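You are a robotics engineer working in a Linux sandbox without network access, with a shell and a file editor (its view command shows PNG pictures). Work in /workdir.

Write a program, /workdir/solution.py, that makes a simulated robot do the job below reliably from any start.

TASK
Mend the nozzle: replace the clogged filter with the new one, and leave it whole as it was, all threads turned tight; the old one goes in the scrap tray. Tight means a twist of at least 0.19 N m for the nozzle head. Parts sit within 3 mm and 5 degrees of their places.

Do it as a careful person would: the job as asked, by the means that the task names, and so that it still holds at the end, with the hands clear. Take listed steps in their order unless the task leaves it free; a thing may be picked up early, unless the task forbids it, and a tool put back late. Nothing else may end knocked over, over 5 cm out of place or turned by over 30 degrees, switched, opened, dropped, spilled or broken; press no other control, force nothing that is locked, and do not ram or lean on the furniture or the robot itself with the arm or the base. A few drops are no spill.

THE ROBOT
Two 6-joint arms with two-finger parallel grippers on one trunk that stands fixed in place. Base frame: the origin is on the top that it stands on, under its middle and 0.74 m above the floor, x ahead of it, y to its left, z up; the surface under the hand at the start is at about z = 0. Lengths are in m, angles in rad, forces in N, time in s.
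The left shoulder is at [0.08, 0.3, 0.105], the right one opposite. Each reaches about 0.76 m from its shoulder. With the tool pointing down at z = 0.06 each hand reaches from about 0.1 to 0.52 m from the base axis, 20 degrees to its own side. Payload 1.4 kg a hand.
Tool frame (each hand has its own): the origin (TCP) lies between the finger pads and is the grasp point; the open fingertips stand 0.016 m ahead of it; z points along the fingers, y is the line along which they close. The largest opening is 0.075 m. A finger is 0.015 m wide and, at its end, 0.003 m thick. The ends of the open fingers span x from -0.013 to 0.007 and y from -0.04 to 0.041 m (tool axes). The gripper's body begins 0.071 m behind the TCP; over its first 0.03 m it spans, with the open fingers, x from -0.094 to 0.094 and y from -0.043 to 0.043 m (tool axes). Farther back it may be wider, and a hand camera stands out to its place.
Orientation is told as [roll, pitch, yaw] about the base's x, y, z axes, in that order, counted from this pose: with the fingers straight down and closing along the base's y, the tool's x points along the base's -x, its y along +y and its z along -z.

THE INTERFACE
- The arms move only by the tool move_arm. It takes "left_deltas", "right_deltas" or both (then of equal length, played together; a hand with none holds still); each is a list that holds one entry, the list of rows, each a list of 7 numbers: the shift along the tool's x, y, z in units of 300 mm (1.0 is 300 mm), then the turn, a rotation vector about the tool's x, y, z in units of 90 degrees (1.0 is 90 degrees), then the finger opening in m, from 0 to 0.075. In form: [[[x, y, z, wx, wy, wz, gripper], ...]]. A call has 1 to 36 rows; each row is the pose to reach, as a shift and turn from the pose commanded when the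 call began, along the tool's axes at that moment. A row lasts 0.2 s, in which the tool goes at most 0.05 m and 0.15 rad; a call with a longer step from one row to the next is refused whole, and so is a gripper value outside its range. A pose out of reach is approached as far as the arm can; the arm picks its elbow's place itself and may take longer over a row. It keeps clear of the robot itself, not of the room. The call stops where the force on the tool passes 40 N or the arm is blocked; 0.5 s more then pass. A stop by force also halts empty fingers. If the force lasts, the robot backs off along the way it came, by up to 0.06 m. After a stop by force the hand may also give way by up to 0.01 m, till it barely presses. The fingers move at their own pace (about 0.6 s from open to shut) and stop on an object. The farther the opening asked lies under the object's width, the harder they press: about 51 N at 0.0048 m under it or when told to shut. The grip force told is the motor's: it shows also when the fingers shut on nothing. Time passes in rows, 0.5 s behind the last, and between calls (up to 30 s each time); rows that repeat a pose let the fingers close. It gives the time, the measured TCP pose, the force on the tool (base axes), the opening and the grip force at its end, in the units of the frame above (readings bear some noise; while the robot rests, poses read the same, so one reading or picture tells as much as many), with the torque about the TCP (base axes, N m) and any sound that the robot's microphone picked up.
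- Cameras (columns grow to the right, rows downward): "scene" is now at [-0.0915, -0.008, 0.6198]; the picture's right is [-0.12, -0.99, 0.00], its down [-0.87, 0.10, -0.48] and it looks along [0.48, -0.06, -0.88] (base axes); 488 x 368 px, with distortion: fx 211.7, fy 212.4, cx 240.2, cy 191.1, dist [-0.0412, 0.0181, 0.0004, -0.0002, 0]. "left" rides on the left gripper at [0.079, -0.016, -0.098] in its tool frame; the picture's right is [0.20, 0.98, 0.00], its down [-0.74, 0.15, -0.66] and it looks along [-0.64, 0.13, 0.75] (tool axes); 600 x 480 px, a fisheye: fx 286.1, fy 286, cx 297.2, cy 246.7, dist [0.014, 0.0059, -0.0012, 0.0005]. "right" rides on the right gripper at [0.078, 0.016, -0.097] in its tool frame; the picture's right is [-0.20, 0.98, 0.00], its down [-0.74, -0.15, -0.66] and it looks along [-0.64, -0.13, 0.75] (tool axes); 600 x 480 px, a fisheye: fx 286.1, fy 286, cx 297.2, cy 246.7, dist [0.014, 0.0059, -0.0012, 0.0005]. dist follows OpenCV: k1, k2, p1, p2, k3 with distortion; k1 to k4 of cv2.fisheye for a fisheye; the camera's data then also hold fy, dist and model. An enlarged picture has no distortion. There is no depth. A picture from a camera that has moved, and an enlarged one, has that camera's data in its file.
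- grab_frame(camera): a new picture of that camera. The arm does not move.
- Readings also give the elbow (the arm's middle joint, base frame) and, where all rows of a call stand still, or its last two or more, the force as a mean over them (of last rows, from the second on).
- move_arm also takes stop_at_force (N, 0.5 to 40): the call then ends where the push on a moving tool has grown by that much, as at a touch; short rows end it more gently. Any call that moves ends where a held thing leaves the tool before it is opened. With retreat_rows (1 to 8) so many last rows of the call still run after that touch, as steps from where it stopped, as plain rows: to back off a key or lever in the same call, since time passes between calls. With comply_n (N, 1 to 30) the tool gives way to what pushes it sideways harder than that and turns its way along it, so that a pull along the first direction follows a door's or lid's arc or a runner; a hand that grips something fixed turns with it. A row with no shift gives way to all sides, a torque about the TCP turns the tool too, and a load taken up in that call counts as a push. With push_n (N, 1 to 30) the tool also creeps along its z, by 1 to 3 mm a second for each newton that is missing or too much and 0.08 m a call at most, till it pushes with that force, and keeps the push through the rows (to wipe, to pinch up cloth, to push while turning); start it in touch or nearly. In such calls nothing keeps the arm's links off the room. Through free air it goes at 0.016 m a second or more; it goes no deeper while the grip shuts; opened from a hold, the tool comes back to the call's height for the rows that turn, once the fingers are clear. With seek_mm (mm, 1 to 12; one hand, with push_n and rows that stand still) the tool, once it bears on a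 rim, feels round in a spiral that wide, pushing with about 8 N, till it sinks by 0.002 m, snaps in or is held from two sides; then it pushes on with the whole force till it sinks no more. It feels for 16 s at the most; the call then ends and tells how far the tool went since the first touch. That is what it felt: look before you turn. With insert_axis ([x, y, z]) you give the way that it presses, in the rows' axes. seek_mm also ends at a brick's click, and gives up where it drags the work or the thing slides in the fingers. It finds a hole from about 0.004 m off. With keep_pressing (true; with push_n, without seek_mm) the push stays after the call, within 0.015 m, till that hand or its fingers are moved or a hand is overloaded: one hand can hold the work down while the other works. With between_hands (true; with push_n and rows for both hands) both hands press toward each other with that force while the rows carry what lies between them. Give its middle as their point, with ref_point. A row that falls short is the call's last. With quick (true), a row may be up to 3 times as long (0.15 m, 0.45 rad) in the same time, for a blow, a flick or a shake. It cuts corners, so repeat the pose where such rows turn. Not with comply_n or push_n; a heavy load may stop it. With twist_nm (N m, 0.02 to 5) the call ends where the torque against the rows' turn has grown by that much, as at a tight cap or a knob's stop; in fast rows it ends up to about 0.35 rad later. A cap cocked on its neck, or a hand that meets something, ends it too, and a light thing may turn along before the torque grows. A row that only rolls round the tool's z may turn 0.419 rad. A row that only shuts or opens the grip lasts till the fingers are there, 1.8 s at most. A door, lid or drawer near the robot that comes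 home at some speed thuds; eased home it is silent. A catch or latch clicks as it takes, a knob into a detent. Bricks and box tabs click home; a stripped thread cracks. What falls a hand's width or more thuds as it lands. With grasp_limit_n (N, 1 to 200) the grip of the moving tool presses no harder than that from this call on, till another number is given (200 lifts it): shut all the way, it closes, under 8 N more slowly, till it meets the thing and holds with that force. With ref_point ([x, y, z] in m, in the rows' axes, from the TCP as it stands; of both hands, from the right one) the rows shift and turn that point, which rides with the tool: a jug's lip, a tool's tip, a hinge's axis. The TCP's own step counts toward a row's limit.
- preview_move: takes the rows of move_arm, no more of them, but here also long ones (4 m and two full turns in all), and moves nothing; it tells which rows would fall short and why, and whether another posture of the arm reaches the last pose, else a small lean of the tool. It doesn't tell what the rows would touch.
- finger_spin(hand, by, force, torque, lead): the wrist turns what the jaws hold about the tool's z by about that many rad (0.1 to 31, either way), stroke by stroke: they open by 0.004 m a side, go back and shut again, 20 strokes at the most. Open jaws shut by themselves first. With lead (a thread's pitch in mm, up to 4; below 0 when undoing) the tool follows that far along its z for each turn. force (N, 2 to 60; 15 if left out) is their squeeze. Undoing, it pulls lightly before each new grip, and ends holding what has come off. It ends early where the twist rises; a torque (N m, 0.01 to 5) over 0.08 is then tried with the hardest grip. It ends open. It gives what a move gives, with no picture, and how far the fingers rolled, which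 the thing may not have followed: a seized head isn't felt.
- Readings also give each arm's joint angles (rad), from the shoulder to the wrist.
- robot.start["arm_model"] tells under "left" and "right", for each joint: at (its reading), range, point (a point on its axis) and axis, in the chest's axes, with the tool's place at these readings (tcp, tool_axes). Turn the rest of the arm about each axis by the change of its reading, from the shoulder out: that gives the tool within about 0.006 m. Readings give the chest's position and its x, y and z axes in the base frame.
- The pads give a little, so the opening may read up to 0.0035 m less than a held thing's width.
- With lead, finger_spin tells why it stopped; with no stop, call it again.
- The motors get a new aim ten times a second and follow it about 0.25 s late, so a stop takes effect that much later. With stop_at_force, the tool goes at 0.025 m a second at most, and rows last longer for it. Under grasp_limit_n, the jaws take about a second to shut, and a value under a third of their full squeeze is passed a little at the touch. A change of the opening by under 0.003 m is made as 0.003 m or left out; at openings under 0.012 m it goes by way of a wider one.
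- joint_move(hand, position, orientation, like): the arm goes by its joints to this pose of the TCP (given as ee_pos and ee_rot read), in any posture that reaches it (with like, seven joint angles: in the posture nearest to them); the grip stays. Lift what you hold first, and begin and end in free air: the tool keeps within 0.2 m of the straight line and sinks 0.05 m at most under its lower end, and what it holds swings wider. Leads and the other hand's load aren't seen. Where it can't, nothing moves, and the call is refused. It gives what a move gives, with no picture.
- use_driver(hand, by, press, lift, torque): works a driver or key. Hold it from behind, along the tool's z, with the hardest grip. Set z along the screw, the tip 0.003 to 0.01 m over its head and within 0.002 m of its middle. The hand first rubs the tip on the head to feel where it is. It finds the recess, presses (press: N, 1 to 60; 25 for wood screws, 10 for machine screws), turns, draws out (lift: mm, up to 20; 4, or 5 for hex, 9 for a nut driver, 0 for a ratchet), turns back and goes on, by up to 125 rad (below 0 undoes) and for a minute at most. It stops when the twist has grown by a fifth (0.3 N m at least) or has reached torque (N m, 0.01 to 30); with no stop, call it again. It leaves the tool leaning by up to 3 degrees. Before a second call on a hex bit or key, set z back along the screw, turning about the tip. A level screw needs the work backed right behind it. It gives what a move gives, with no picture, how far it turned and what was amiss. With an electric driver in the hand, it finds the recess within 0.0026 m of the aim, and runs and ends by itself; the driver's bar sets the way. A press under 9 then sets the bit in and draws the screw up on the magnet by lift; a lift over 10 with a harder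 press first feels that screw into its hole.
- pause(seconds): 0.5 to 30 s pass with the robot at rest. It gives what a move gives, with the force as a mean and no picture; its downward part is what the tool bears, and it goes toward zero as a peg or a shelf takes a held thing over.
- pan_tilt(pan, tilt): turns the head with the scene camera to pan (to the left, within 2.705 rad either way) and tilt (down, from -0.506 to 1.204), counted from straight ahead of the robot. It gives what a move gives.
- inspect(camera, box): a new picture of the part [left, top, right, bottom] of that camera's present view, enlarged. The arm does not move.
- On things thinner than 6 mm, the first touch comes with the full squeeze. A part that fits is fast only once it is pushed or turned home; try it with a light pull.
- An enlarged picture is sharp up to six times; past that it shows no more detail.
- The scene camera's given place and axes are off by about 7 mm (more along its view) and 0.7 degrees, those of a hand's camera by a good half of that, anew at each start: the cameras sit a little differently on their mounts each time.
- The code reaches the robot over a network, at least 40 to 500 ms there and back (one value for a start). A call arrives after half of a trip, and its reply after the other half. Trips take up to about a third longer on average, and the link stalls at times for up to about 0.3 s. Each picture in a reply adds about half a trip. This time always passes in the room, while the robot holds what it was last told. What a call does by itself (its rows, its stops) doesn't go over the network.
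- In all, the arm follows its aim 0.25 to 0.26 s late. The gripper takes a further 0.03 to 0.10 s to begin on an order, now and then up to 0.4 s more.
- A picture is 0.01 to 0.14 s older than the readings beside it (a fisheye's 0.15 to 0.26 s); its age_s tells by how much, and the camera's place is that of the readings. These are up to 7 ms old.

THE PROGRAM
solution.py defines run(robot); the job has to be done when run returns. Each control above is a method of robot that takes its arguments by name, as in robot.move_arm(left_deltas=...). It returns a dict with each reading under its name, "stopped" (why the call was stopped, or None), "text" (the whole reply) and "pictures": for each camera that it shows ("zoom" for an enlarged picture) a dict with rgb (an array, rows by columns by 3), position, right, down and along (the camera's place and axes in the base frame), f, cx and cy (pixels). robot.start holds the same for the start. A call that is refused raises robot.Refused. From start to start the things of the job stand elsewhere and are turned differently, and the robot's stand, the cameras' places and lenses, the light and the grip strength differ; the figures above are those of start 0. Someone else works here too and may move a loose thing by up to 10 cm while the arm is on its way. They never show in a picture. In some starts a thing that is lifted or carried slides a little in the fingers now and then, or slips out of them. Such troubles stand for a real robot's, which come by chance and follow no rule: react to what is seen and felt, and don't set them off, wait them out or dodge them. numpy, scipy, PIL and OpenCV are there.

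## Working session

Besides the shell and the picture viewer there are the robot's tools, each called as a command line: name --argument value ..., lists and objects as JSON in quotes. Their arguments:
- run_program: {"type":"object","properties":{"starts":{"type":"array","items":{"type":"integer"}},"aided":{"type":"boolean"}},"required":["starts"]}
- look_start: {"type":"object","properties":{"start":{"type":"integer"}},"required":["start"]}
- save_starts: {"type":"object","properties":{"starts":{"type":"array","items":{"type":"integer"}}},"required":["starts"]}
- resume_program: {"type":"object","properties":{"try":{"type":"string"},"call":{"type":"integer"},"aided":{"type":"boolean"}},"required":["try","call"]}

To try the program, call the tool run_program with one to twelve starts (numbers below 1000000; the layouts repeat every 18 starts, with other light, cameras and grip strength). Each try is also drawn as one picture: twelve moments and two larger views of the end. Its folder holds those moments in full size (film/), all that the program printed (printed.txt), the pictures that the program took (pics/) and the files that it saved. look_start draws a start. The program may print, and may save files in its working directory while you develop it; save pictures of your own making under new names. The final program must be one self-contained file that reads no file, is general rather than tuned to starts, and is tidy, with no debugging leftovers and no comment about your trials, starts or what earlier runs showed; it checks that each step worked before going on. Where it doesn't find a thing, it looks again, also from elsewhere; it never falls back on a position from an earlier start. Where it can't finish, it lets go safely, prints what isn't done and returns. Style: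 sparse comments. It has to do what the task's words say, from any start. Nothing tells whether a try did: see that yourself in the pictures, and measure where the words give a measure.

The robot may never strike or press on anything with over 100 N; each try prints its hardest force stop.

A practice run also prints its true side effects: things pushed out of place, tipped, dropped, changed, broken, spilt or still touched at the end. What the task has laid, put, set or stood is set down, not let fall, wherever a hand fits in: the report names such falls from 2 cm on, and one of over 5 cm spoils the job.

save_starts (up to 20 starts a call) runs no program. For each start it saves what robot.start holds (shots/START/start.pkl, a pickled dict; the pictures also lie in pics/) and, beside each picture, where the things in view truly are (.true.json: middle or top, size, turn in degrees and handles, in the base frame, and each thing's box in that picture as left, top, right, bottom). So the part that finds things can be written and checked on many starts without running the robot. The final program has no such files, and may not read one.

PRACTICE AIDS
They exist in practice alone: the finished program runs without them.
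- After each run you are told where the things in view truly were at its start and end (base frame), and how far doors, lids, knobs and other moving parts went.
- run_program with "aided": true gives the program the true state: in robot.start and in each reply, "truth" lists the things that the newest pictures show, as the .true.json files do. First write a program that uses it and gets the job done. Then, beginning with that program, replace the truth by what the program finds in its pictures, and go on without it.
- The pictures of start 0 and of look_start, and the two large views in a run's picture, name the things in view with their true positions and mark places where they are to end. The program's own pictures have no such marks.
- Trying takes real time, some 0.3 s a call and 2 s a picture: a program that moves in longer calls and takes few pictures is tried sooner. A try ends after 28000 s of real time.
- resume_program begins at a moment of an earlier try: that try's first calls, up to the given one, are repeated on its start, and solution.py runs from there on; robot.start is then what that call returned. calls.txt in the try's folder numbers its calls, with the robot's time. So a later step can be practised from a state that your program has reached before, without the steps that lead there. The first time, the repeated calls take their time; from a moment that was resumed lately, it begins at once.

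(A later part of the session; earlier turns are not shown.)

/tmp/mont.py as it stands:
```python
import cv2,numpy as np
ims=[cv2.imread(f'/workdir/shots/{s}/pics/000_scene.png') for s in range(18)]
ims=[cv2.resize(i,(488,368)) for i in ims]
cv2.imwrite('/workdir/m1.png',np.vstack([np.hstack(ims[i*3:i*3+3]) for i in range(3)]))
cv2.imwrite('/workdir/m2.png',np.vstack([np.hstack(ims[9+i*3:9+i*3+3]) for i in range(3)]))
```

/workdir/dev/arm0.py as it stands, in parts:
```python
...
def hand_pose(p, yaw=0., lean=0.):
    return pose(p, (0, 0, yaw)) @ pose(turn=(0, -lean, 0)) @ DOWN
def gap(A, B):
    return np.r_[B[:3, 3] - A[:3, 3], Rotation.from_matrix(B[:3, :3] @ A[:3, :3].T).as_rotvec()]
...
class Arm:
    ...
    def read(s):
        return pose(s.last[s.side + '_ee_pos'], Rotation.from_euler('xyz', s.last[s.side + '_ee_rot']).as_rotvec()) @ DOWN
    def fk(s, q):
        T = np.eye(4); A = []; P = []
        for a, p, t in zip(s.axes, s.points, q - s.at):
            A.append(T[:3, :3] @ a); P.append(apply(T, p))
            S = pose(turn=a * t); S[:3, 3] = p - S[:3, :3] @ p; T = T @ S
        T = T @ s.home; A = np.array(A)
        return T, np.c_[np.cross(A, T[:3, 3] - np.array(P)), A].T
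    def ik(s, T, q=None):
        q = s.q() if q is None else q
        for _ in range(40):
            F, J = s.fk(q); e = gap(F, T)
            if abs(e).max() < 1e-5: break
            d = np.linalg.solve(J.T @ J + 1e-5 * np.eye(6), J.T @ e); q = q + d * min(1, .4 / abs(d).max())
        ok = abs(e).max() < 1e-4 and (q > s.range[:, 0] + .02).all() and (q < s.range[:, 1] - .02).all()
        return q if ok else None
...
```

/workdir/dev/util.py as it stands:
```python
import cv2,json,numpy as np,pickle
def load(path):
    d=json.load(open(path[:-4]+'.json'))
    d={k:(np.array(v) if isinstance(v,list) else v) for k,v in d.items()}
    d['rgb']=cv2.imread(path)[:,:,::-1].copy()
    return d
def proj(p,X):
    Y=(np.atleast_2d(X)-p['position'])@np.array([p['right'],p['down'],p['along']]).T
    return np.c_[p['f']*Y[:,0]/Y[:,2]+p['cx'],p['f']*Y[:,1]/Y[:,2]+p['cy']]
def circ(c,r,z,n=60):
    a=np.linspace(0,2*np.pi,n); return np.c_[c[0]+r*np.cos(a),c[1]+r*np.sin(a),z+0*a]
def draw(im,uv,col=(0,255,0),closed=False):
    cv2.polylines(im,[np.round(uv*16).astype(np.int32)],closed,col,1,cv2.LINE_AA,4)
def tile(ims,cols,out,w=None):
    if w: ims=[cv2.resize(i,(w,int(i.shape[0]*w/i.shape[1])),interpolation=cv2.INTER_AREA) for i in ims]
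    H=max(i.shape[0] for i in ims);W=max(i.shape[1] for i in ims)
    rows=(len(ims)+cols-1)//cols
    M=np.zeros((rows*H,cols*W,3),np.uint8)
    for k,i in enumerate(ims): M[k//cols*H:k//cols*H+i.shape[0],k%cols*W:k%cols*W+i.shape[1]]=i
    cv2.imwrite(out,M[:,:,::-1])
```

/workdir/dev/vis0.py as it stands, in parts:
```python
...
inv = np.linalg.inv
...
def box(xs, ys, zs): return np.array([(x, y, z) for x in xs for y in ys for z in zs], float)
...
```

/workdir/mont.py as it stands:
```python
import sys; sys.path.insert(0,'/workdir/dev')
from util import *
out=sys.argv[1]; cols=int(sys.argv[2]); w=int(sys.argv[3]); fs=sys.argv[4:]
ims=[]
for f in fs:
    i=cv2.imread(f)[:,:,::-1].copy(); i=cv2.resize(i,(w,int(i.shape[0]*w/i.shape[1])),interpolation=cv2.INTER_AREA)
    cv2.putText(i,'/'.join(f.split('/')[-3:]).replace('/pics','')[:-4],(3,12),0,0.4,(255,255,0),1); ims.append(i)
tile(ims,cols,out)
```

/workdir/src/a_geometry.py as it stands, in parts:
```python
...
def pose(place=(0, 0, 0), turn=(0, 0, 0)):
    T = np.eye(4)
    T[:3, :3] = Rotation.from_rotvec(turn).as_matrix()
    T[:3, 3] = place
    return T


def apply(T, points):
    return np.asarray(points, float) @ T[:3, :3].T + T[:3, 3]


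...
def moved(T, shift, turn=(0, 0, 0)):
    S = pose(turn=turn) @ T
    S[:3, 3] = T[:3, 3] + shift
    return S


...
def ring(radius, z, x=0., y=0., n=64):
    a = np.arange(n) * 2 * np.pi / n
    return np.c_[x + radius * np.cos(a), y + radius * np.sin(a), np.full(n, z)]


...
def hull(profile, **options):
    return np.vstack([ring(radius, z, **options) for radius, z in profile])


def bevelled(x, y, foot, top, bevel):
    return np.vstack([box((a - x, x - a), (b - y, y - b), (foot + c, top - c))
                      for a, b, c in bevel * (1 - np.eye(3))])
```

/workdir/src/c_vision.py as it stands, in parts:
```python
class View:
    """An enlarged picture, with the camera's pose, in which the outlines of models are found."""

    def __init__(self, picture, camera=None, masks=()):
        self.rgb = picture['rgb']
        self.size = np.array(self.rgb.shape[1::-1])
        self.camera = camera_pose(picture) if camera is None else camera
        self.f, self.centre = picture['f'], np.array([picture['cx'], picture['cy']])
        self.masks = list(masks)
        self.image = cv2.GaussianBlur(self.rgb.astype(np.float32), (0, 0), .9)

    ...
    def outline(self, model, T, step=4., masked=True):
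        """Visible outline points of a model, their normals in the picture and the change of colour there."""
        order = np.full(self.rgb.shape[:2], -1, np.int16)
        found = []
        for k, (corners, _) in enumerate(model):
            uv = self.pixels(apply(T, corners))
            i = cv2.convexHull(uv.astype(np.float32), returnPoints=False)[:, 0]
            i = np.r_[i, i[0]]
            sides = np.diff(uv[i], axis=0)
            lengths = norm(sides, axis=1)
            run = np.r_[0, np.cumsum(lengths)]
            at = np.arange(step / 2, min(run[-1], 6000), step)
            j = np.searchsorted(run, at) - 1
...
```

```bash
cd /workdir; cat > /tmp/c.py <<'E'
exec(open('/workdir/dev/lib.py').read())
exec(open('/workdir/dev/arm0.py').read())
from scipy.optimize import least_squares
O=pickle.load(open('/tmp/obs.pkl','rb')); M=pickle.load(open('/tmp/mounts.pkl','rb'))
np.set_printoptions(linewidth=200,suppress=True,precision=1)
for s in (0,3,5,7,10):
    D=pickle.load(open(f'runs/011_start{s}/log.pkl','rb'))
    class R: start=D['start']
    a=Arm(R,'left'); F=moved(np.eye(4),(M[s][1][:3,3]+M[s][2][:3,3])/2)
    obs=[o for o in O if o['l']['s']==s]; rows=[]
    for o in obs:
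        cam_tool=inv(F)@inv(o['l']['read'])@o['cam']
        true=pose(o['N'])@inv(o['T'])@o['cam']@inv(cam_tool)
        q=o['l']['q']; qt=a.ik(true,q) ; 
        rows.append((q,true,o))
        print(s,(o['l']['read'][:3,3]*1000),(q*57.3),'err',gap(o['l']['read'],true)*1000,'cmd',gap(o['l']['read'],o['l']['cmd'])[:3]*1000)
    def res(x): return np.concatenate([gap(a.fk(q+x[:6])[0]@pose(x[6:9],x[9:12]),t)*[1,1,1,.15,.15,.15] for q,t,o in rows]+[x[6:9]*.3,x[9:12]*.05,x[:6]*.01])
    r=least_squares(res,np.zeros(12),loss='soft_l1',f_scale=.001); print(' dq',r.x*1000)
    for q,t,o in rows: print('    ',gap(a.fk(q+r.x[:6])[0]@pose(r.x[6:9],r.x[9:12]),t)*1000)
E
python /tmp/c.py
```

```text
0 [285.3  81.  115.9] [43.8 27.7 74.2 88.5 97.  30.7] err [  7.    2.1   2.1  69.6 -49.   -5.9] cmd [0. 0. 0.]
0 [295.2  77.9 114. ] [ 44.   27.9  73.6  88.1 101.6  43.6] err [  8.7   1.8   2.2  71.1 -59.2  -9. ] cmd [0. 0. 0.]
0 [312.8 100.5 163.3] [ 39.8  17.1  75.4  83.8  85.9 -27.6] err [  3.3   3.2   2.3  68.6 -33.1   5.2] cmd [2.2 4.5 8.7]
0 [309.4 210.  154.5] [ 24.9   6.9  90.5  84.   87.8 -42.9] err [  2.1   4.3   3.5  60.7 -15.2   1.2] cmd [5.6 5.  5.5]
0 [307.4 219.1  94.1] [ 23.5   5.9 105.4  70.2  87.9 -44.3] err [  2.4   3.9   2.8  60.2 -13.1   1.9] cmd [7.6 5.9 5.9]
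0 [308.7 220.5  96.2] [ 14.2   8.  102.8  70.1  88.1  14.2] err [ 1.   4.   2.1 63.5 -1.2 -2.8] cmd [6.3 4.5 3.8]
0 [310.4 220.5 150.7] [ 9.9  6.2 92.7 83.  88.4 44.4] err [ 0.9  3.2  0.1 60.1  1.7 -2.8] cmd [4.6 4.5 9.3]
0 [298.5 106.4 198.8] [38.   4.6 82.2 77.2 90.8 10.9] err [  2.2   4.6   1.   62.4 -26.2  22.4] cmd [ 6.5 -1.4  1.2]
0 [312.3 105.5 163.3] [33.3 19.2 73.3 87.5 90.  33.2] err [  3.9   3.    0.9  70.7 -28.1   5.1] cmd [-2.9  4.7 14.5]
 dq [ 17.1  15.7 -10.2  13.3  65.5  21.3  -1.   -0.5  -3.5  -4.7  -5.1  -0.1]
     [ 2.8 -0.3  0.5  6.1 -6.7  4.3]
     [  4.3  -0.1   0.8   8.2 -17.3   0.4]
     [ 1.2  0.2 -0.1  9.6 -1.1 -0.9]
     [-0.3  0.2 -0.8 -3.9  0.3 -0.5]
     [ 0.2 -0.6 -1.5 -3.5  3.6  0.6]
     [-1.1 -0.6  0.4 -9.7  3.6 -5. ]
     [ -1.2  -2.4  -0.2 -16.1  -2.8  -4.4]
     [-0.7  1.6 -0.4  5.2  2.9  1.9]
     [ 0.6 -0.6  0.7  1.5 -1.   1.7]
3 [245.2   5.4 150.9] [51.9 22.6 71.5 85.1 89.4 51.6] err [ 4.3 10.7 -1.3 53.  31.6 -7.9] cmd [-0.2 -0.4 -0.9]
3 [243.7 -12.4 103.5] [55.1 27.6 75.  77.1 89.7 38.3] err [ 6.3 12.1 -0.1 56.7 32.1 -2. ] cmd [ 1.3 -2.6 -3.5]
3 [218.3 -47.3 114.4] [58.8 25.9 75.1 79.4 89.7 81.6] err [  2.1  12.8   2.   40.9  23.1 -11.9] cmd [-3.3  2.3  5.6]
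3 [270.4 102.5 169.5] [ 45.5   7.9  85.2  81.1  88.2 -22.8] err [ 2.3 10.7 -1.5 47.4 41.3 -8.6] cmd [-5.4  2.5  2.5]
3 [267.  213.7 158.8] [ 29.5  -3.1  99.9  83.   89.7 -39. ] err [ 1.7  5.7 -0.9 18.8 54.7 -9.2] cmd [-2.   1.3  1.2]
3 [264.8 223.7 101.4] [ 27.8  -4.3 114.1  70.4  89.7 -40.6] err [ 0.3  6.6 -0.6 13.8 56.6 -7. ] cmd [ 0.2  1.3 -1.4]
3 [262.5 225.8  99. ] [ 16.7  -2.2 112.8  70.1  89.9  16.3] err [ -0.3   4.9   0.9   7.4  56.  -11.6] cmd [ 2.5 -0.8  1. ]
3 [265.9 225.5 155. ] [ 11.6  -4.4 102.1  83.   89.9  45.2] err [ -0.8   3.2   0.6   4.2  49.1 -10.3] cmd [-0.9 -0.5  5. ]
3 [250.2 107.8 199. ] [45.4 -3.2 90.  77.7 94.5 16.8] err [ 0.5 12.1 -3.8 45.9 42.  -7.9] cmd [ 4.8 -2.8  1. ]
3 [262.6 105.1 164.2] [38.3  9.8 84.9 85.2 90.  38.2] err [ 2.6  9.5  0.4 39.5 43.9 -4.2] cmd [-4.6  1.2  3. ]
 dq [-23.5  29.1 -15.6  42.5  -4.  -32.4  -1.6   1.3  -1.6   0.7  -2.2  -0.7]
     [ 0.1 -0.2  1.4 14.2 -4.  -0. ]
     [ 1.3  0.6  2.6 15.3 -1.9  8.8]
     [-2.7  0.8  5.8 -3.5 -8.9 -6. ]
     [-1.1  2.7 -0.1 12.9  1.7  0.7]
     [ 1.5 -0.6 -1.3 -3.5  2.8 -0. ]
     [ 1.1  0.4 -1.7 -4.2  4.1  1.2]
     [ 2.3 -3.9 -0.5 -4.1  2.6 -3.4]
     [ 3.2 -5.2 -0.8 -1.9 -5.8 -3.3]
     [-2.1  2.7 -2.   4.2  4.7  1.1]
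     [ 0.8 -0.9  0.7 10.7  0.1  2.6]
5 [263.6 154.5 170.3] [30.1  3.5 90.6 85.3 89.3 29.8] err [-1.2  1.1  1.4  8.5  8.3 31.9] cmd [1.4 0.5 1.7]
5 [238.9  56.8 151.3] [47.1 13.5 83.7 83.3 89.1 46.9] err [-1.1  2.3 -0.2 20.9  4.1 31.5] cmd [ 6.1 -1.8 -1.3]
5 [243.8  33.4 105.3] [50.7 18.9 87.  73.7 89.3 34.2] err [-1.   2.7 -0.1 21.6  2.5 30.6] cmd [ 1.2  1.6 -5.3]
5 [217.    0.7 117.7] [54.8 15.8 88.3 75.8 89.7 77.4] err [-4.   1.9  5.5  1.2 -0.7 25. ] cmd [-2.   4.3  2.3]
5 [245.3  35.  150. ] [ 56.5  21.3  73.4  85.   89.7 -11.6] err [-0.7  4.4 -0.9 17.  -1.7 34.2] cmd [-0.3  0.   0. ]
5 [266.9 154.9 172.1] [ 38.6   0.7  92.5  82.3  87.8 -30. ] err [-3.6  4.5  0.3  7.9  1.4 28.2] cmd [-1.9  0.1 -0.1]
5 [267.4 259.4 159.7] [ 19.6  -7.2 103.4  83.6  89.5 -48.9] err [-3.1  1.8 -0.4 -6.3  0.4 30.7] cmd [-2.4  5.6  0.3]
5 [264.4 272.3  99.9] [ 16.9  -8.2 117.9  70.9  89.5 -51.6] err [-3.   1.9 -0.4 -9.8  2.2 30. ] cmd [0.6 2.7 0.1]
5 [261.8 274.9  98.5] [  5.8  -4.5 115.1  70.1  89.8   5. ] err [-1.6  0.   1.2 -2.2  8.1 24.6] cmd [3.2 0.1 1.5]
5 [264.4 274.2 154.7] [  0.2  -5.9 103.5  83.   89.8  34. ] err [-0.4 -1.   1.  -4.6  3.5 26.3] cmd [0.6 0.8 5.3]
5 [251.2 156.8 196.7] [36.6 -9.8 96.3 77.8 91.8  8.2] err [-4.6  3.6 -0.7  3.8  7.2 30.4] cmd [ 3.8 -1.8  3.3]
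5 [266.  156.5 171.3] [30.3  4.  89.8 85.9 90.6 29.9] err [-2.1  1.1  1.4 14.2  6.2 26.8] cmd [-1.  -1.5  0.7]
5 [262.  156.2 164.3] [30.3  3.3 92.2 84.5 90.  30.4] err [-2.4  0.7  1.2 12.2  4.1 28.2] cmd [ 2.1 -1.6 -0.7]
 dq [-8.1  1.3 -1.4 10.9 -6.2 20.4  1.   0.2 -0.  -9.7 -5.8 -1.1]
     [ 1.  -0.3  0.4 -1.7  0.5  2.4]
     [ 0.3  0.7 -0.5  6.  -3.1  2.1]
     [ 0.1  0.7 -0.7  9.7  0.4  3.1]
     [ -4.2  -0.1   5.3 -16.8 -10.8  -5.3]
     [ 0.5  0.8 -1.4 11.8 -2.9  5.6]
     [-1.3  1.6  0.1  8.2 -2.3 -0.7]
     [ 0.1 -0.9 -0.4 -2.9 -2.3  1.1]
     [ 0.3 -0.4 -0.7 -5.4  1.6  0.3]
     [ 1.7 -0.4  0.4 -8.3  0.6 -2.8]
     [ 1.9 -0.5 -0.1 -8.3 -8.2 -1.1]
     [-2.1  1.8 -0.4  1.7  1.6  0.2]
     [ 0.4 -0.   0.7  5.5  0.6 -2.6]
     [-0.1 -0.5  0.3  1.9 -1.  -1.3]
7 [214.9   3.9 173. ] [62.7 19.  70.5 84.1 89.2 -5.5] err [ -5.2  -2.6   0.9  -8.2 -31.8  27. ] cmd [ 0.1  1.1 -1. ]
7 [213.7 111.2 160.6] [ 53.2   3.5  92.9  83.8  89.5 -15.2] err [ -4.8  -1.9   0.4  -8.8 -35.9  23. ] cmd [ 1.3  3.8 -0.6]
7 [212.7 123.9 100.7] [ 51.8   1.8 108.5  70.6  89.6 -16.5] err [ -3.9  -1.7  -0.   -7.  -37.2  23.3] cmd [ 2.3  1.1 -0.7]
7 [214.3 123.5  99.9] [ 41.6  -0.6 111.   70.   89.7  40.8] err [ -2.   -1.8   0.4  -5.7 -45.3  19.8] cmd [0.7 1.5 0.1]
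7 [214.5 124.  155.3] [ 38.3  -5.3 102.9  83.   89.8  71.9] err [ -1.   -2.5   0.7  -4.4 -51.2  18.9] cmd [0.5 1.  4.7]
7 [203.6   9.5 199.5] [64.1  9.2 76.5 80.6 99.4 34.7] err [ -5.9  -3.8   1.3 -17.9 -35.5  26.7] cmd [ 1.4 -4.5  0.5]
7 [212.7   5.3 163.4] [56.3 19.1 73.4 87.5 90.  56.4] err [ -3.7  -5.6  -0.2  -5.9 -48.4  22.9] cmd [-0.8  2.4  5.9]
 dq [ 28.9 -17.   26.3 -28.5  33.1  49.9   0.5  -0.5  -2.8   7.2  -7.8  -1. ]
     [ 1.  -0.1 -0.8  6.  -2.1  2.9]
     [-1.  -0.2  0.  -1.4 -1.6  1.9]
     [-0.6 -0.5  0.  -1.1 -1.1 -0.4]
     [-0.1  1.2  1.6 -8.7 -0.5 -2.3]
     [ -0.5   0.3   2.6 -17.4  -5.4  -4.4]
     [-0.5  0.6 -0.7 10.3 -1.6  2.3]
     [ 0.8 -1.2 -0.8  0.7 -1.8  1.8]
10 [263.4 205.6 171.2] [20.4 -1.3 95.3 85.5 89.2 20.4] err [-0.2  1.3  1.3 19.  -1.8  7.1] cmd [ 1.6 -0.6  0.8]
10 [240.5 107.6 151.2] [40.   6.  92.6 82.1 88.9 39.9] err [-0.7  1.8 -0.6 30.5 -7.8  7.8] cmd [ 4.5 -2.6 -1.2]
10 [244.7  84.5 104.9] [44.9 10.4 97.8 71.3 89.5 28.4] err [ -0.3   2.1  -0.1  34.  -13.2   8.7] cmd [ 0.3  0.5 -4.9]
10 [217.7  52.6 119.1] [49.1  6.7 98.8 74.3 89.6 71.9] err [  1.    2.2  -3.3  37.4 -11.9   9.7] cmd [-2.7  2.4  0.9]
10 [246.   83.8 149. ] [ 51.6  12.   85.8  81.8  89.7 -16.4] err [  0.8   1.4  -0.8  26.4 -20.5   9.7] cmd [-1.   1.2  1. ]
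10 [269.2 202.  173.5] [ 29.7  -5.1  97.7  82.6  86.8 -38.9] err [ -0.7   1.8  -0.   17.6 -10.9   6.2] cmd [-4.2  3.  -1.5]
10 [268.5 312.7 159. ] [  6.8  -9.8 105.7  83.7  89.6 -61.6] err [-0.4  0.2  0.4  5.7 -7.5  4.6] cmd [-3.5  2.3  1. ]
10 [264.8 321.4  99.8] [  4.7 -10.4 119.7  71.   89.6 -63.6] err [-1.   0.4 -0.2  1.2 -5.7  5. ] cmd [0.2 3.6 0.2]
10 [259.8 323.2  98.6] [ -5.4  -4.7 115.3  70.3  89.9  -5.9] err [-0.6  0.6  0.8  5.1  4.8 -2.2] cmd [5.2 1.8 1.4]
10 [265.9 323.8 155.7] [-11.3  -4.7 102.2  82.9  89.9  22.5] err [-0.4  0.6  0.7  3.4  1.6  1.8] cmd [-0.9  1.2  4.3]
10 [252.5 205.4 196. ] [ 25.8 -15.  100.5  78.7  89.   -1.9] err [-2.6  2.7  0.3 17.8 -6.  11.3] cmd [ 2.5 -0.4  4. ]
10 [264.7 203.3 170.8] [21.2 -0.9 95.  85.4 89.8 20.8] err [-0.9  0.3  1.4 20.9 -3.1  2.4] cmd [0.3 1.7 1.2]
10 [261.8 205.8 164. ] [20.9 -1.4 97.1 84.3 90.  21. ] err [-1.1  1.   1.2 22.9 -0.1  2.3] cmd [ 1.8 -1.5  0.3]
 dq [  0.8   7.   -3.7  10.2   7.7   5.1  -0.4   0.2  -0.7 -13.4 -11.8  -0.5]
     [ 0.3 -0.   0.7 -6.   1.1  2.3]
     [-0.9  0.3 -0.3  1.9 -0.1  5.5]
     [ 0.1  0.5  0.3  8.9 -3.7  3.8]
     [ 1.1  0.3 -3.3  5.9 -9.5  4.9]
     [ 0.6  0.3 -1.  16.4 -5.6  2.9]
     [ 0.1  0.6 -0.2  9.1 -3.9 -1.5]
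     [ 0.6 -0.7 -0.3  0.8 -4.3 -0.2]
     [ 0.1 -0.5 -1.2 -2.3  0.3  0.2]
     [  0.4  -0.2   0.1 -14.3   3.5  -6.5]
     [  0.8  -0.3   0.3 -17.2 -12.4  -4.7]
     [-1.8  1.3  0.2  0.9 -1.6  0.7]
     [ 0.  -1.2  1.  -2.8 -1.3 -2.5]
     [-0.9 -0.6  1.  -2.9  1.6 -4.3]
```

```bash
cd /workdir
R=runs; python mont.py m1.png 4 380 $R/005_start2/pics/0{03,06,08,12,14,17,20,24,27,29,32}_zoom.png $R/006_start2/pics/043_zoom.png; python mont.py m2.png 4 380 $R/009_start2/pics/1{09,11,14,16,19,23,26,27,29,31}_zoom.png $R/010_start2/pics/1{32,35,38,40,42,44}_zoom.png
```

```text
(no output)
```

View /workdir/m1.png

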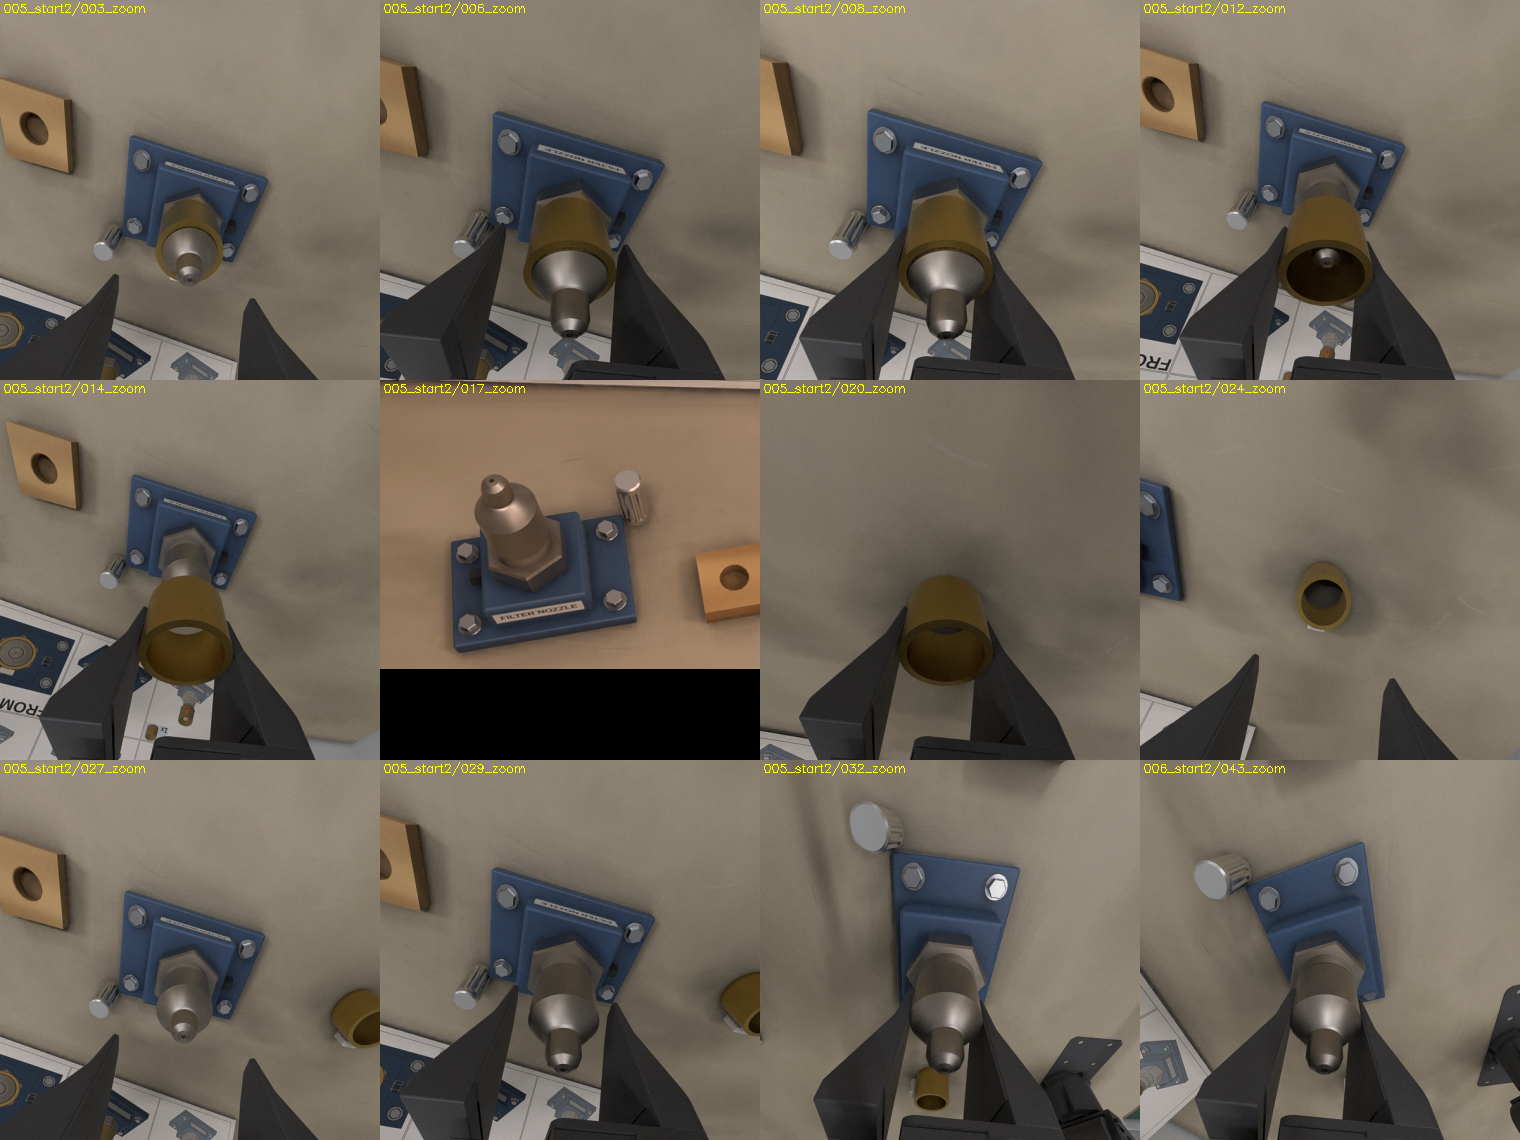

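View /workdir/m2.png

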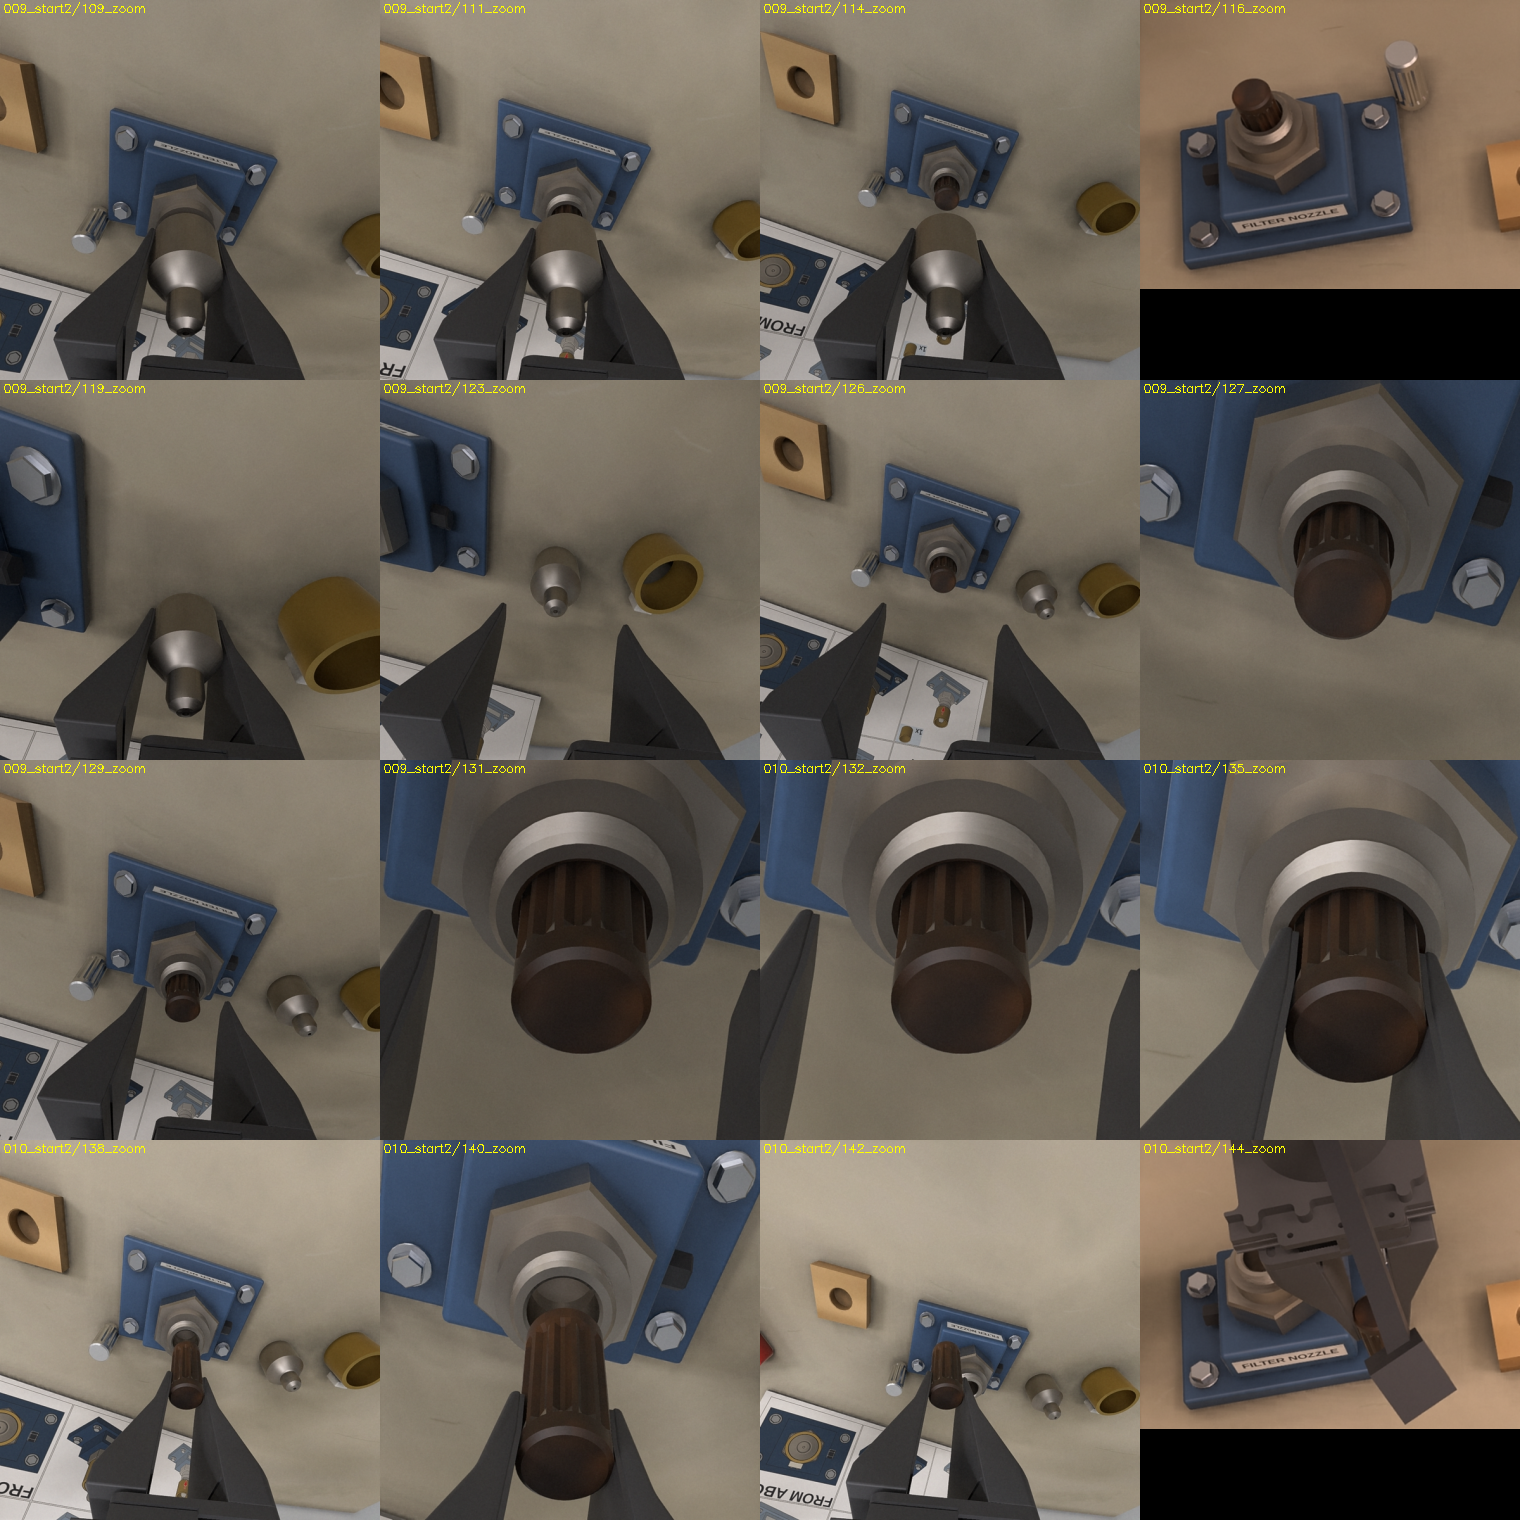

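```bash
cd /workdir; python - <<'E'
import json,glob,collections,numpy as np
D=collections.defaultdict(list)
for f in glob.glob('shots/*/pics/*.true.json'):
    for t in json.load(open(f))['things']:
        if 'centre' in t: D[t['name']].append(t['centre'][:2]+[t['foot_top_z'][1]])
for k,v in D.items(): v=np.array(v); print(k,v.min(0),v.max(0))
E
cat runs/010_start2/solution.py | tail -30; sed -n 1,12p runs/008_start2/printed.txt | cut -c1-600; grep -m3 -n zoom runs/010_start2/calls.txt; cat runs/010_start2/pics/138_zoom.json;  cat runs/010_start2/pics/144_zoom.json
```

```text
filter [ 0.09  -0.123  0.05 ] [0.471 0.307 0.05 ]
heater band [0.219 0.005 0.106] [0.319 0.205 0.106]
nozzle head [0.215 0.005 0.14 ] [0.315 0.205 0.14 ]
nozzle leaflet [ 0.471 -0.089  0.265] [0.623 0.324 0.265]
cup rail [ 0.23  -0.57   0.063] [ 0.4   -0.37   0.063]
thumb nut [ 0.16  -0.605  0.015] [ 0.26  -0.335  0.015]
scrap tray [ 0.174 -0.271  0.03 ] [0.411 0.036 0.03 ]
filter block [ 0.185 -0.135  0.018] [0.285 0.065 0.018]
gripper leaflet [ 0.589 -0.665  0.265] [ 0.639 -0.565  0.265]
    r=b.call('move_arm',**{h+'_deltas':[[[float(x) for x in row] for row in rows]]},**k)
    p,R=b.cmd[h]
    b.cmd[h]=(p-R[:,2]*dz,R@Rot.from_rotvec([0,0,a]).as_matrix()) if not r['stopped'] else b.pose(h)
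    b.show(h,f'roll {a:.2f}'); tr(r)
    return r
def tr(r): print('      ',[(t['name'],t['centre'],t['yaw'],t['tilt']) for t in r.get('truth',[]) if t['name'] in('nozzle head','clogged filter')], [l for l in r['text'].split('\n') if 'sound' in l or 'hear' in l])
def grip(b,h,g,**k):
    b.g[h]=g
    r=b.call('move_arm',**{h+'_deltas':[[[0,0,0,0,0,0,g]]]},**k); b.show(h,f'grip {g}'); return r
def run(robot):
    b=B(robot); h='left'; b.g[h]=.05
    x,y=.266,.107; D=rpy([0,0,0])
    def snap(box=[130,20,470,360]): 
        r=b.call('inspect',camera='left',box=box); tr(r); return r
    def scene(): return b.call('inspect',camera='scene',box=[140,155,220,215])
    b.go(h,[x,y,.101],D); grip(b,h,0); snap([230,150,350,270])
    b.go(h,[x,y,.12],D,step=.005);
    b.go(h,[x,y,.15],D,step=.005); snap(); snap([220,100,380,260])
    b.go(h,[x-.05,y-.03,.16],D); snap()
    b.go(h,[x-.09,y-.06,.16],D); scene()
    b.go(h,[x-.09,y-.06,.07],D)
    b.go(h,[x-.09,y-.06,.02],D,step=.005,stop_at_force=6); snap()
    grip(b,h,.05)
    b.go(h,[x-.09,y-.06,.15],D); snap()
    b.go(h,[x,y,.13],D); snap([180,40,420,280]); snap([230,100,350,220])
    b.go(h,[x,y,.13],rpy([0,0,-1.4])); snap([180,40,420,280])
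    b.go(h,[x,y,.13],rpy([0,0,-2.5])); snap([180,40,420,280])
    b.go(h,[x,y,.13],rpy([0,0,1.0])); snap([180,40,420,280])
    b.go(h,[x,y,.13],rpy([0,-.5,0])); snap([180,20,420,260])
    b.save()
1 cmd [0.265 0.106 0.116] t 145.2 [0.2629, 0.1071, 0.1156] [-0.012, 0.002, 0.026] F [-1.0, 0.3, -1.2] T [0.0, 0.12, 0.08] g 0.0394 32.6 q [0.654, 0.148, 0.0, 1.703, 1.285, 1.56, 0.681] None
       [('nozzle head', [0.265, 0.105, 0.113], -123.0, 0)] []
3 cmd [0.266 0.107 0.14 ] t 147.7 [0.2628, 0.1088, 0.1175] [0.014, 0.031, 0.026] F [-7.3, 4.7, -14.8] T [-0.46, 0.04, 0.11] g 0.0395 32.5 q [0.651, 0.182, 0.0, 1.663, 1.33, 1.562, 0.677] None
       [('nozzle head', [0.265, 0.105, 0.113], -124.0, 0)] []
5 cmd [0.266 0.107 0.175] t 150.8 [0.2672, 0.1057, 0.1649] [0.012, -0.002, 0.012] F [-2.3, 2.8, -2.2] T [-0.02, -0.06, 0.04] g 0.0007 0.0 q [0.663, 0.19, 0.0, 1.457, 1.499, 1.581, 0.675] stopped in row 7 (left hand): the held thing left the tool; the commanded pose is now the measured one
       [('nozzle head', [0.265, 0.105, 0.113], -119.0, 0)] []
7 cmd [0.176 0.227 0.175] t 153.1 [0.1997, 0.1989, 0.1712] [0.002, -0.009, 0.005] F [2.0, -2.2, 2.9] T [0.02, -0.06, 0.05] g 0.0 21.0 q [0.506, -0.227, 0.0, 1.84, 1.522, 1.576, 0.511] None
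[]
9 cmd [0.176 0.227 0.06 ] t 155.4 [0.1965, 0.1998, 0.0587] [0.004, -0.003, 0.003] F [0.6, -1.1, 1.3] T [0.07, 0.0, 0.03] g 0.0 20.4 q [0.51, -0.222, 0.0, 2.286, 1.075, 1.576, 0.513] None
10 cmd [0.176 0.227 0.01 ] t 158.4 [0.196, 0.2017, 0.0172] [0.007, 0.0, 0.003] F [-1.2, -0.4, 0.3] T [0.05, 0.01, -0.04] g 0.0 20.3 q [0.504, -0.161, 0.0, 2.414, 0.89, 1.576, 0.508] stopped in row 11 (left hand): the force on the tool changed by as much as was asked; the commanded pose now lies on the row's line, as far along as the tool got
       [('nozzle head', [0.265, 0.105, 0.113], -119.0, 0)] []
12 grip 0.075 t 160.3 [0.194, 0.2234, 0.022] [0.108, 0.0, -0.01] F [2.5, 5.5, 6.6] T [-0.04, 0.02, 0.0] g 0.0744 0.1 q [0.492, -0.169, 0.0, 2.405, 0.955, 1.667, 0.483] None
{"position": [0.1882, 0.0917, 0.2428], "right": [-0.2043, 0.9789, -0.0002], "down": [0.7362, 0.1538, 0.6591], "along": [0.6453, 0.1345, -0.7521], "f": 340.4, "cx": 293.1, "cy": 419.9, "age_s": 0.204}{"position": [-0.0922, -0.0128, 0.6199], "right": [-0.1849, -0.9827, 0.0], "down": [-0.8626, 0.1623, -0.4791], "along": [0.4708, -0.0886, -0.8778], "f": 1509.0, "cx": 610.1, "cy": 223.2, "age_s": 0.029}
```

```bash
cd /workdir; R=runs; python mont.py m1.png 4 380 $R/010_start2/pics/1{47,51,53,54,56,59,61,63}_zoom.png $R/011_start10/pics/0{11,13,15,19}_zoom.png 2>&1 | tail -1; ls $R/011_start10/pics | grep png | tr '\n' ' '
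```

```text
TypeError: 'NoneType' object is not subscriptable
000_left.png 000_right.png 000_scene.png 002_zoom.png 004_zoom.png 007_zoom.png 009_zoom.png 011_zoom.png 014_zoom.png 017_zoom.png 019_zoom.png 022_zoom.png 024_zoom.png 027_zoom.png 029_zoom.png 032_zoom.png 034_zoom.png 059_zoom.png 
```

```bash
cd /workdir; cat > src/b_models.py <<'E'


# A model lists convex solids from back to front, as seen from the eye; one without a colour only hides others.
PLAIN, BLUE, GOLD, RED, DARK = np.array([(0, 0, 0), (-1, 0, 1), (1, 0, -1), (2, -1, -1), (-1, -1, -1)], float)


def band_model(eye):
    body = [(hull([(.0245, 0), (.0245, .044)]), GOLD), (ring(.0206, .044), PLAIN)]
    terminal = [(box((.024, .0315), (-.008, .008), (.012, .032)), PLAIN)]
    return body + terminal if eye[0] > .025 else terminal + body


def head_model(eye):
    return [(hull([(.02, 0), (.02, .031)]), PLAIN), (hull([(.02, .031), (.009, .0467)]), PLAIN),
            (hull([(.009, .0467), (.009, .0594), (.0048, .0654)]), PLAIN), (ring(.0014, .0654), DARK)]


def filter_model(eye):
    return [(hull([(.009, 0), (.01, .001), (.01, .049), (.009, .05)]), PLAIN), (ring(.009, .05), PLAIN)]


def tray_model(eye):
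    return [(box((-.055, .055), (-.055, .055), (0, .03)), RED), (box((-.052, .052), (-.052, .052), (.03,)), PLAIN)]


def fixture_model(eye):
    solids = [(bevelled(.0448, .065, 0, .012, .0011), BLUE)]
    for x in (-.0302, .0302):
        for y in (-.05235, .05235):
            solids += [(hull([(.0084, .012), (.0084, .0133)], x=x, y=y, n=32), PLAIN),
                       (hull([(.007, .0136), (.0065, .019)], x=x, y=y, n=12), None)]
    solids += [(box((-.01, .01), (.03, .047), (.017, .036)), None), (bevelled(.0361, .0361, .01, .0408, .003), BLUE)]
    if eye[0] < -.05:
        solids += [(box((-.0367,), (-.0314, .0314), (.02, .0345)), PLAIN)]
    return solids + [(hull([(.0291, .041), (.0291, .0605)], n=6), PLAIN)]


def nozzle_model(count):
    """The fixture with the first so many of filter, head and band on it."""
    collar = [(hull([(.02, .062), (.02, .074)]), PLAIN)]
    boss = [(hull([(.016, .074), (.016, .081), (.0135, .083)]), PLAIN), (ring(.011, .083), PLAIN)]
    head = [(corners + .074 * UP, colour) for corners, colour in head_model(None)]
    top = [collar + boss,
           collar + boss + [(hull([(.0105, .083), (.0105, .104)]), None)],
           collar + head,
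           [(hull([(.0245, .062), (.0245, .106)]), GOLD), (ring(.0206, .106), PLAIN)] + head[2:]][count]
    return lambda eye: fixture_model(eye) + top


def jaws(opening, sections):
    """Both fingers in the tool frame, from sections of (z, span in x, span outward from the pad)."""
    return [np.vstack([box(xs, side * (opening / 2 + np.array(ys)), (z,)) for z, xs, ys in sections])
            for side in (-1, 1)]


def fingertip_model(opening):
    tips = jaws(opening, [(.016, (-.0046, .0062), (0, .0028)), (-.003, (-.02155, .0063), (0, .00615))])
    roots = jaws(opening, [(-.002, (-.0215, .0073), (0, .007)), (-.023, (-.042, .008), (0, .018))])
    return lambda eye: [(tips[0], DARK), (roots[0], None), (tips[1], DARK), (roots[1], None)]


FINGER = [(.0165, (-.005, .007), (0, .0035)), (-.003, (-.023, .007), (0, .007)),
          (-.045, (-.065, .01), (0, .033)), (-.07, (-.065, .01), (0, .033))]
PALM = np.array([(x, y, z) for x in np.linspace(-.094, .094, 10) for y in (-.043, 0, .043) for z in (-.071, -.1)])
E
python - <<'E'
import re
s=open('/workdir/src/c_vision.py').read()
s=s.replace('class View:','\n\nclass View:',1)
s=s.replace("""        order = np.full(self.rgb.shape[:2], -1, np.int16)
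        found = []
""","""        model = model(apply(inv(T), self.camera[:3, 3]))
        order = np.full(self.rgb.shape[:2], -1, np.int16)
        found = []
""")
open('/workdir/src/c_vision.py','w').write(s)
E
cat > /tmp/d.py <<'E'
exec(open('/workdir/dev/lib.py').read())
exec(open('/workdir/dev/arm0.py').read())
class R: start=pickle.load(open('shots/0/start.pkl','rb'))
a=Arm(R,'left'); np.set_printoptions(precision=2,suppress=True,linewidth=200)
def ik(T):
    p=T[:3,3]; return a.ik(T,np.array([-np.arctan2(p[1]-.3,p[0]-.06),.2,1.6,1.2,1.57,0]))
# stroke range and highest z at each yaw for the head
for N in [(.315,.105),(.265,.105),(.265,.205),(.215,.005),(.315,.205)]:
    h=np.arctan2(N[1]-.3,N[0]-.06); o=[]
    for d in (-2.1,-1.9,-1.7,-1.5,-1,0,1,1.5,1.7,1.9,2.1):
        zs=[z for z in np.arange(.1,.2,.004) if ik(hand_pose((*N,z),h+d)) is not None]
        q=ik(hand_pose((*N,.1),h+d))
        o.append(f'{d}:{max(zs):.3f}/{q[5]:.2f}' if zs and q is not None else f'{d}:-')
    print(N,*o)
for lean in (0,.15,.3,.45,.6,.75):
    o=[]
    for z in (.03,.05,.09,.13,.16,.19,.22):
        rs=[r for r in np.arange(.1,.7,.01) if ik(hand_pose((.06+r,.3,z),0,lean)) is not None]
        o.append(f'z{z}:{min(rs):.2f}-{max(rs):.2f}' if rs else f'z{z}:-')
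    print(lean,*o)
E
python /tmp/d.py
```

```text
(0.315, 0.105) -2.1:0.172/-1.97 -1.9:0.168/-1.76 -1.7:0.168/-1.56 -1.5:0.168/-1.36 -1:0.160/-0.89 0:0.156/0.00 1:0.160/0.89 1.5:0.168/1.37 1.7:0.168/1.56 1.9:0.168/1.77 2.1:0.172/1.97
(0.265, 0.105) -2.1:0.172/-1.95 -1.9:0.172/-1.75 -1.7:0.172/-1.54 -1.5:0.172/-1.35 -1:0.168/-0.88 0:0.168/0.00 1:0.168/0.88 1.5:0.172/1.35 1.7:0.172/1.54 1.9:0.172/1.75 2.1:0.172/1.96
(0.265, 0.205) -2.1:0.168/-1.92 -1.9:0.168/-1.71 -1.7:0.168/-1.50 -1.5:0.172/-1.31 -1:0.172/-0.85 0:0.172/0.00 1:0.172/0.85 1.5:0.172/1.31 1.7:0.168/1.50 1.9:0.168/1.71 2.1:0.168/1.92
(0.215, 0.005) -2.1:0.168/-1.98 -1.9:0.168/-1.77 -1.7:0.164/-1.57 -1.5:0.164/-1.37 -1:0.156/-0.90 0:0.148/0.00 1:0.156/0.90 1.5:0.164/1.37 1.7:0.164/1.57 1.9:0.168/1.77 2.1:0.168/1.98
(0.315, 0.205) -2.1:0.172/-1.95 -1.9:0.172/-1.74 -1.7:0.172/-1.54 -1.5:0.172/-1.34 -1:0.172/-0.88 0:0.168/0.00 1:0.172/0.88 1.5:0.172/1.34 1.7:0.172/1.54 1.9:0.172/1.74 2.1:0.172/1.95
0 z0.03:0.10-0.45 z0.05:0.10-0.44 z0.09:0.10-0.41 z0.13:0.10-0.37 z0.16:0.14-0.31 z0.19:- z0.22:-
0.15 z0.03:0.10-0.50 z0.05:0.10-0.49 z0.09:0.10-0.47 z0.13:0.10-0.43 z0.16:0.10-0.40 z0.19:0.16-0.34 z0.22:-
0.3 z0.03:0.10-0.53 z0.05:0.10-0.53 z0.09:0.10-0.51 z0.13:0.10-0.48 z0.16:0.10-0.46 z0.19:0.12-0.43 z0.22:0.17-0.38
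0.45 z0.03:0.10-0.57 z0.05:0.10-0.56 z0.09:0.10-0.55 z0.13:0.10-0.53 z0.16:0.10-0.51 z0.19:0.10-0.48 z0.22:0.12-0.45
0.6 z0.03:0.10-0.61 z0.05:0.10-0.60 z0.09:0.10-0.59 z0.13:0.10-0.57 z0.16:0.10-0.55 z0.19:0.10-0.53 z0.22:0.10-0.50
0.75 z0.03:0.12-0.65 z0.05:0.11-0.64 z0.09:0.10-0.63 z0.13:0.10-0.61 z0.16:0.10-0.59 z0.19:0.10-0.57 z0.22:0.10-0.55
```

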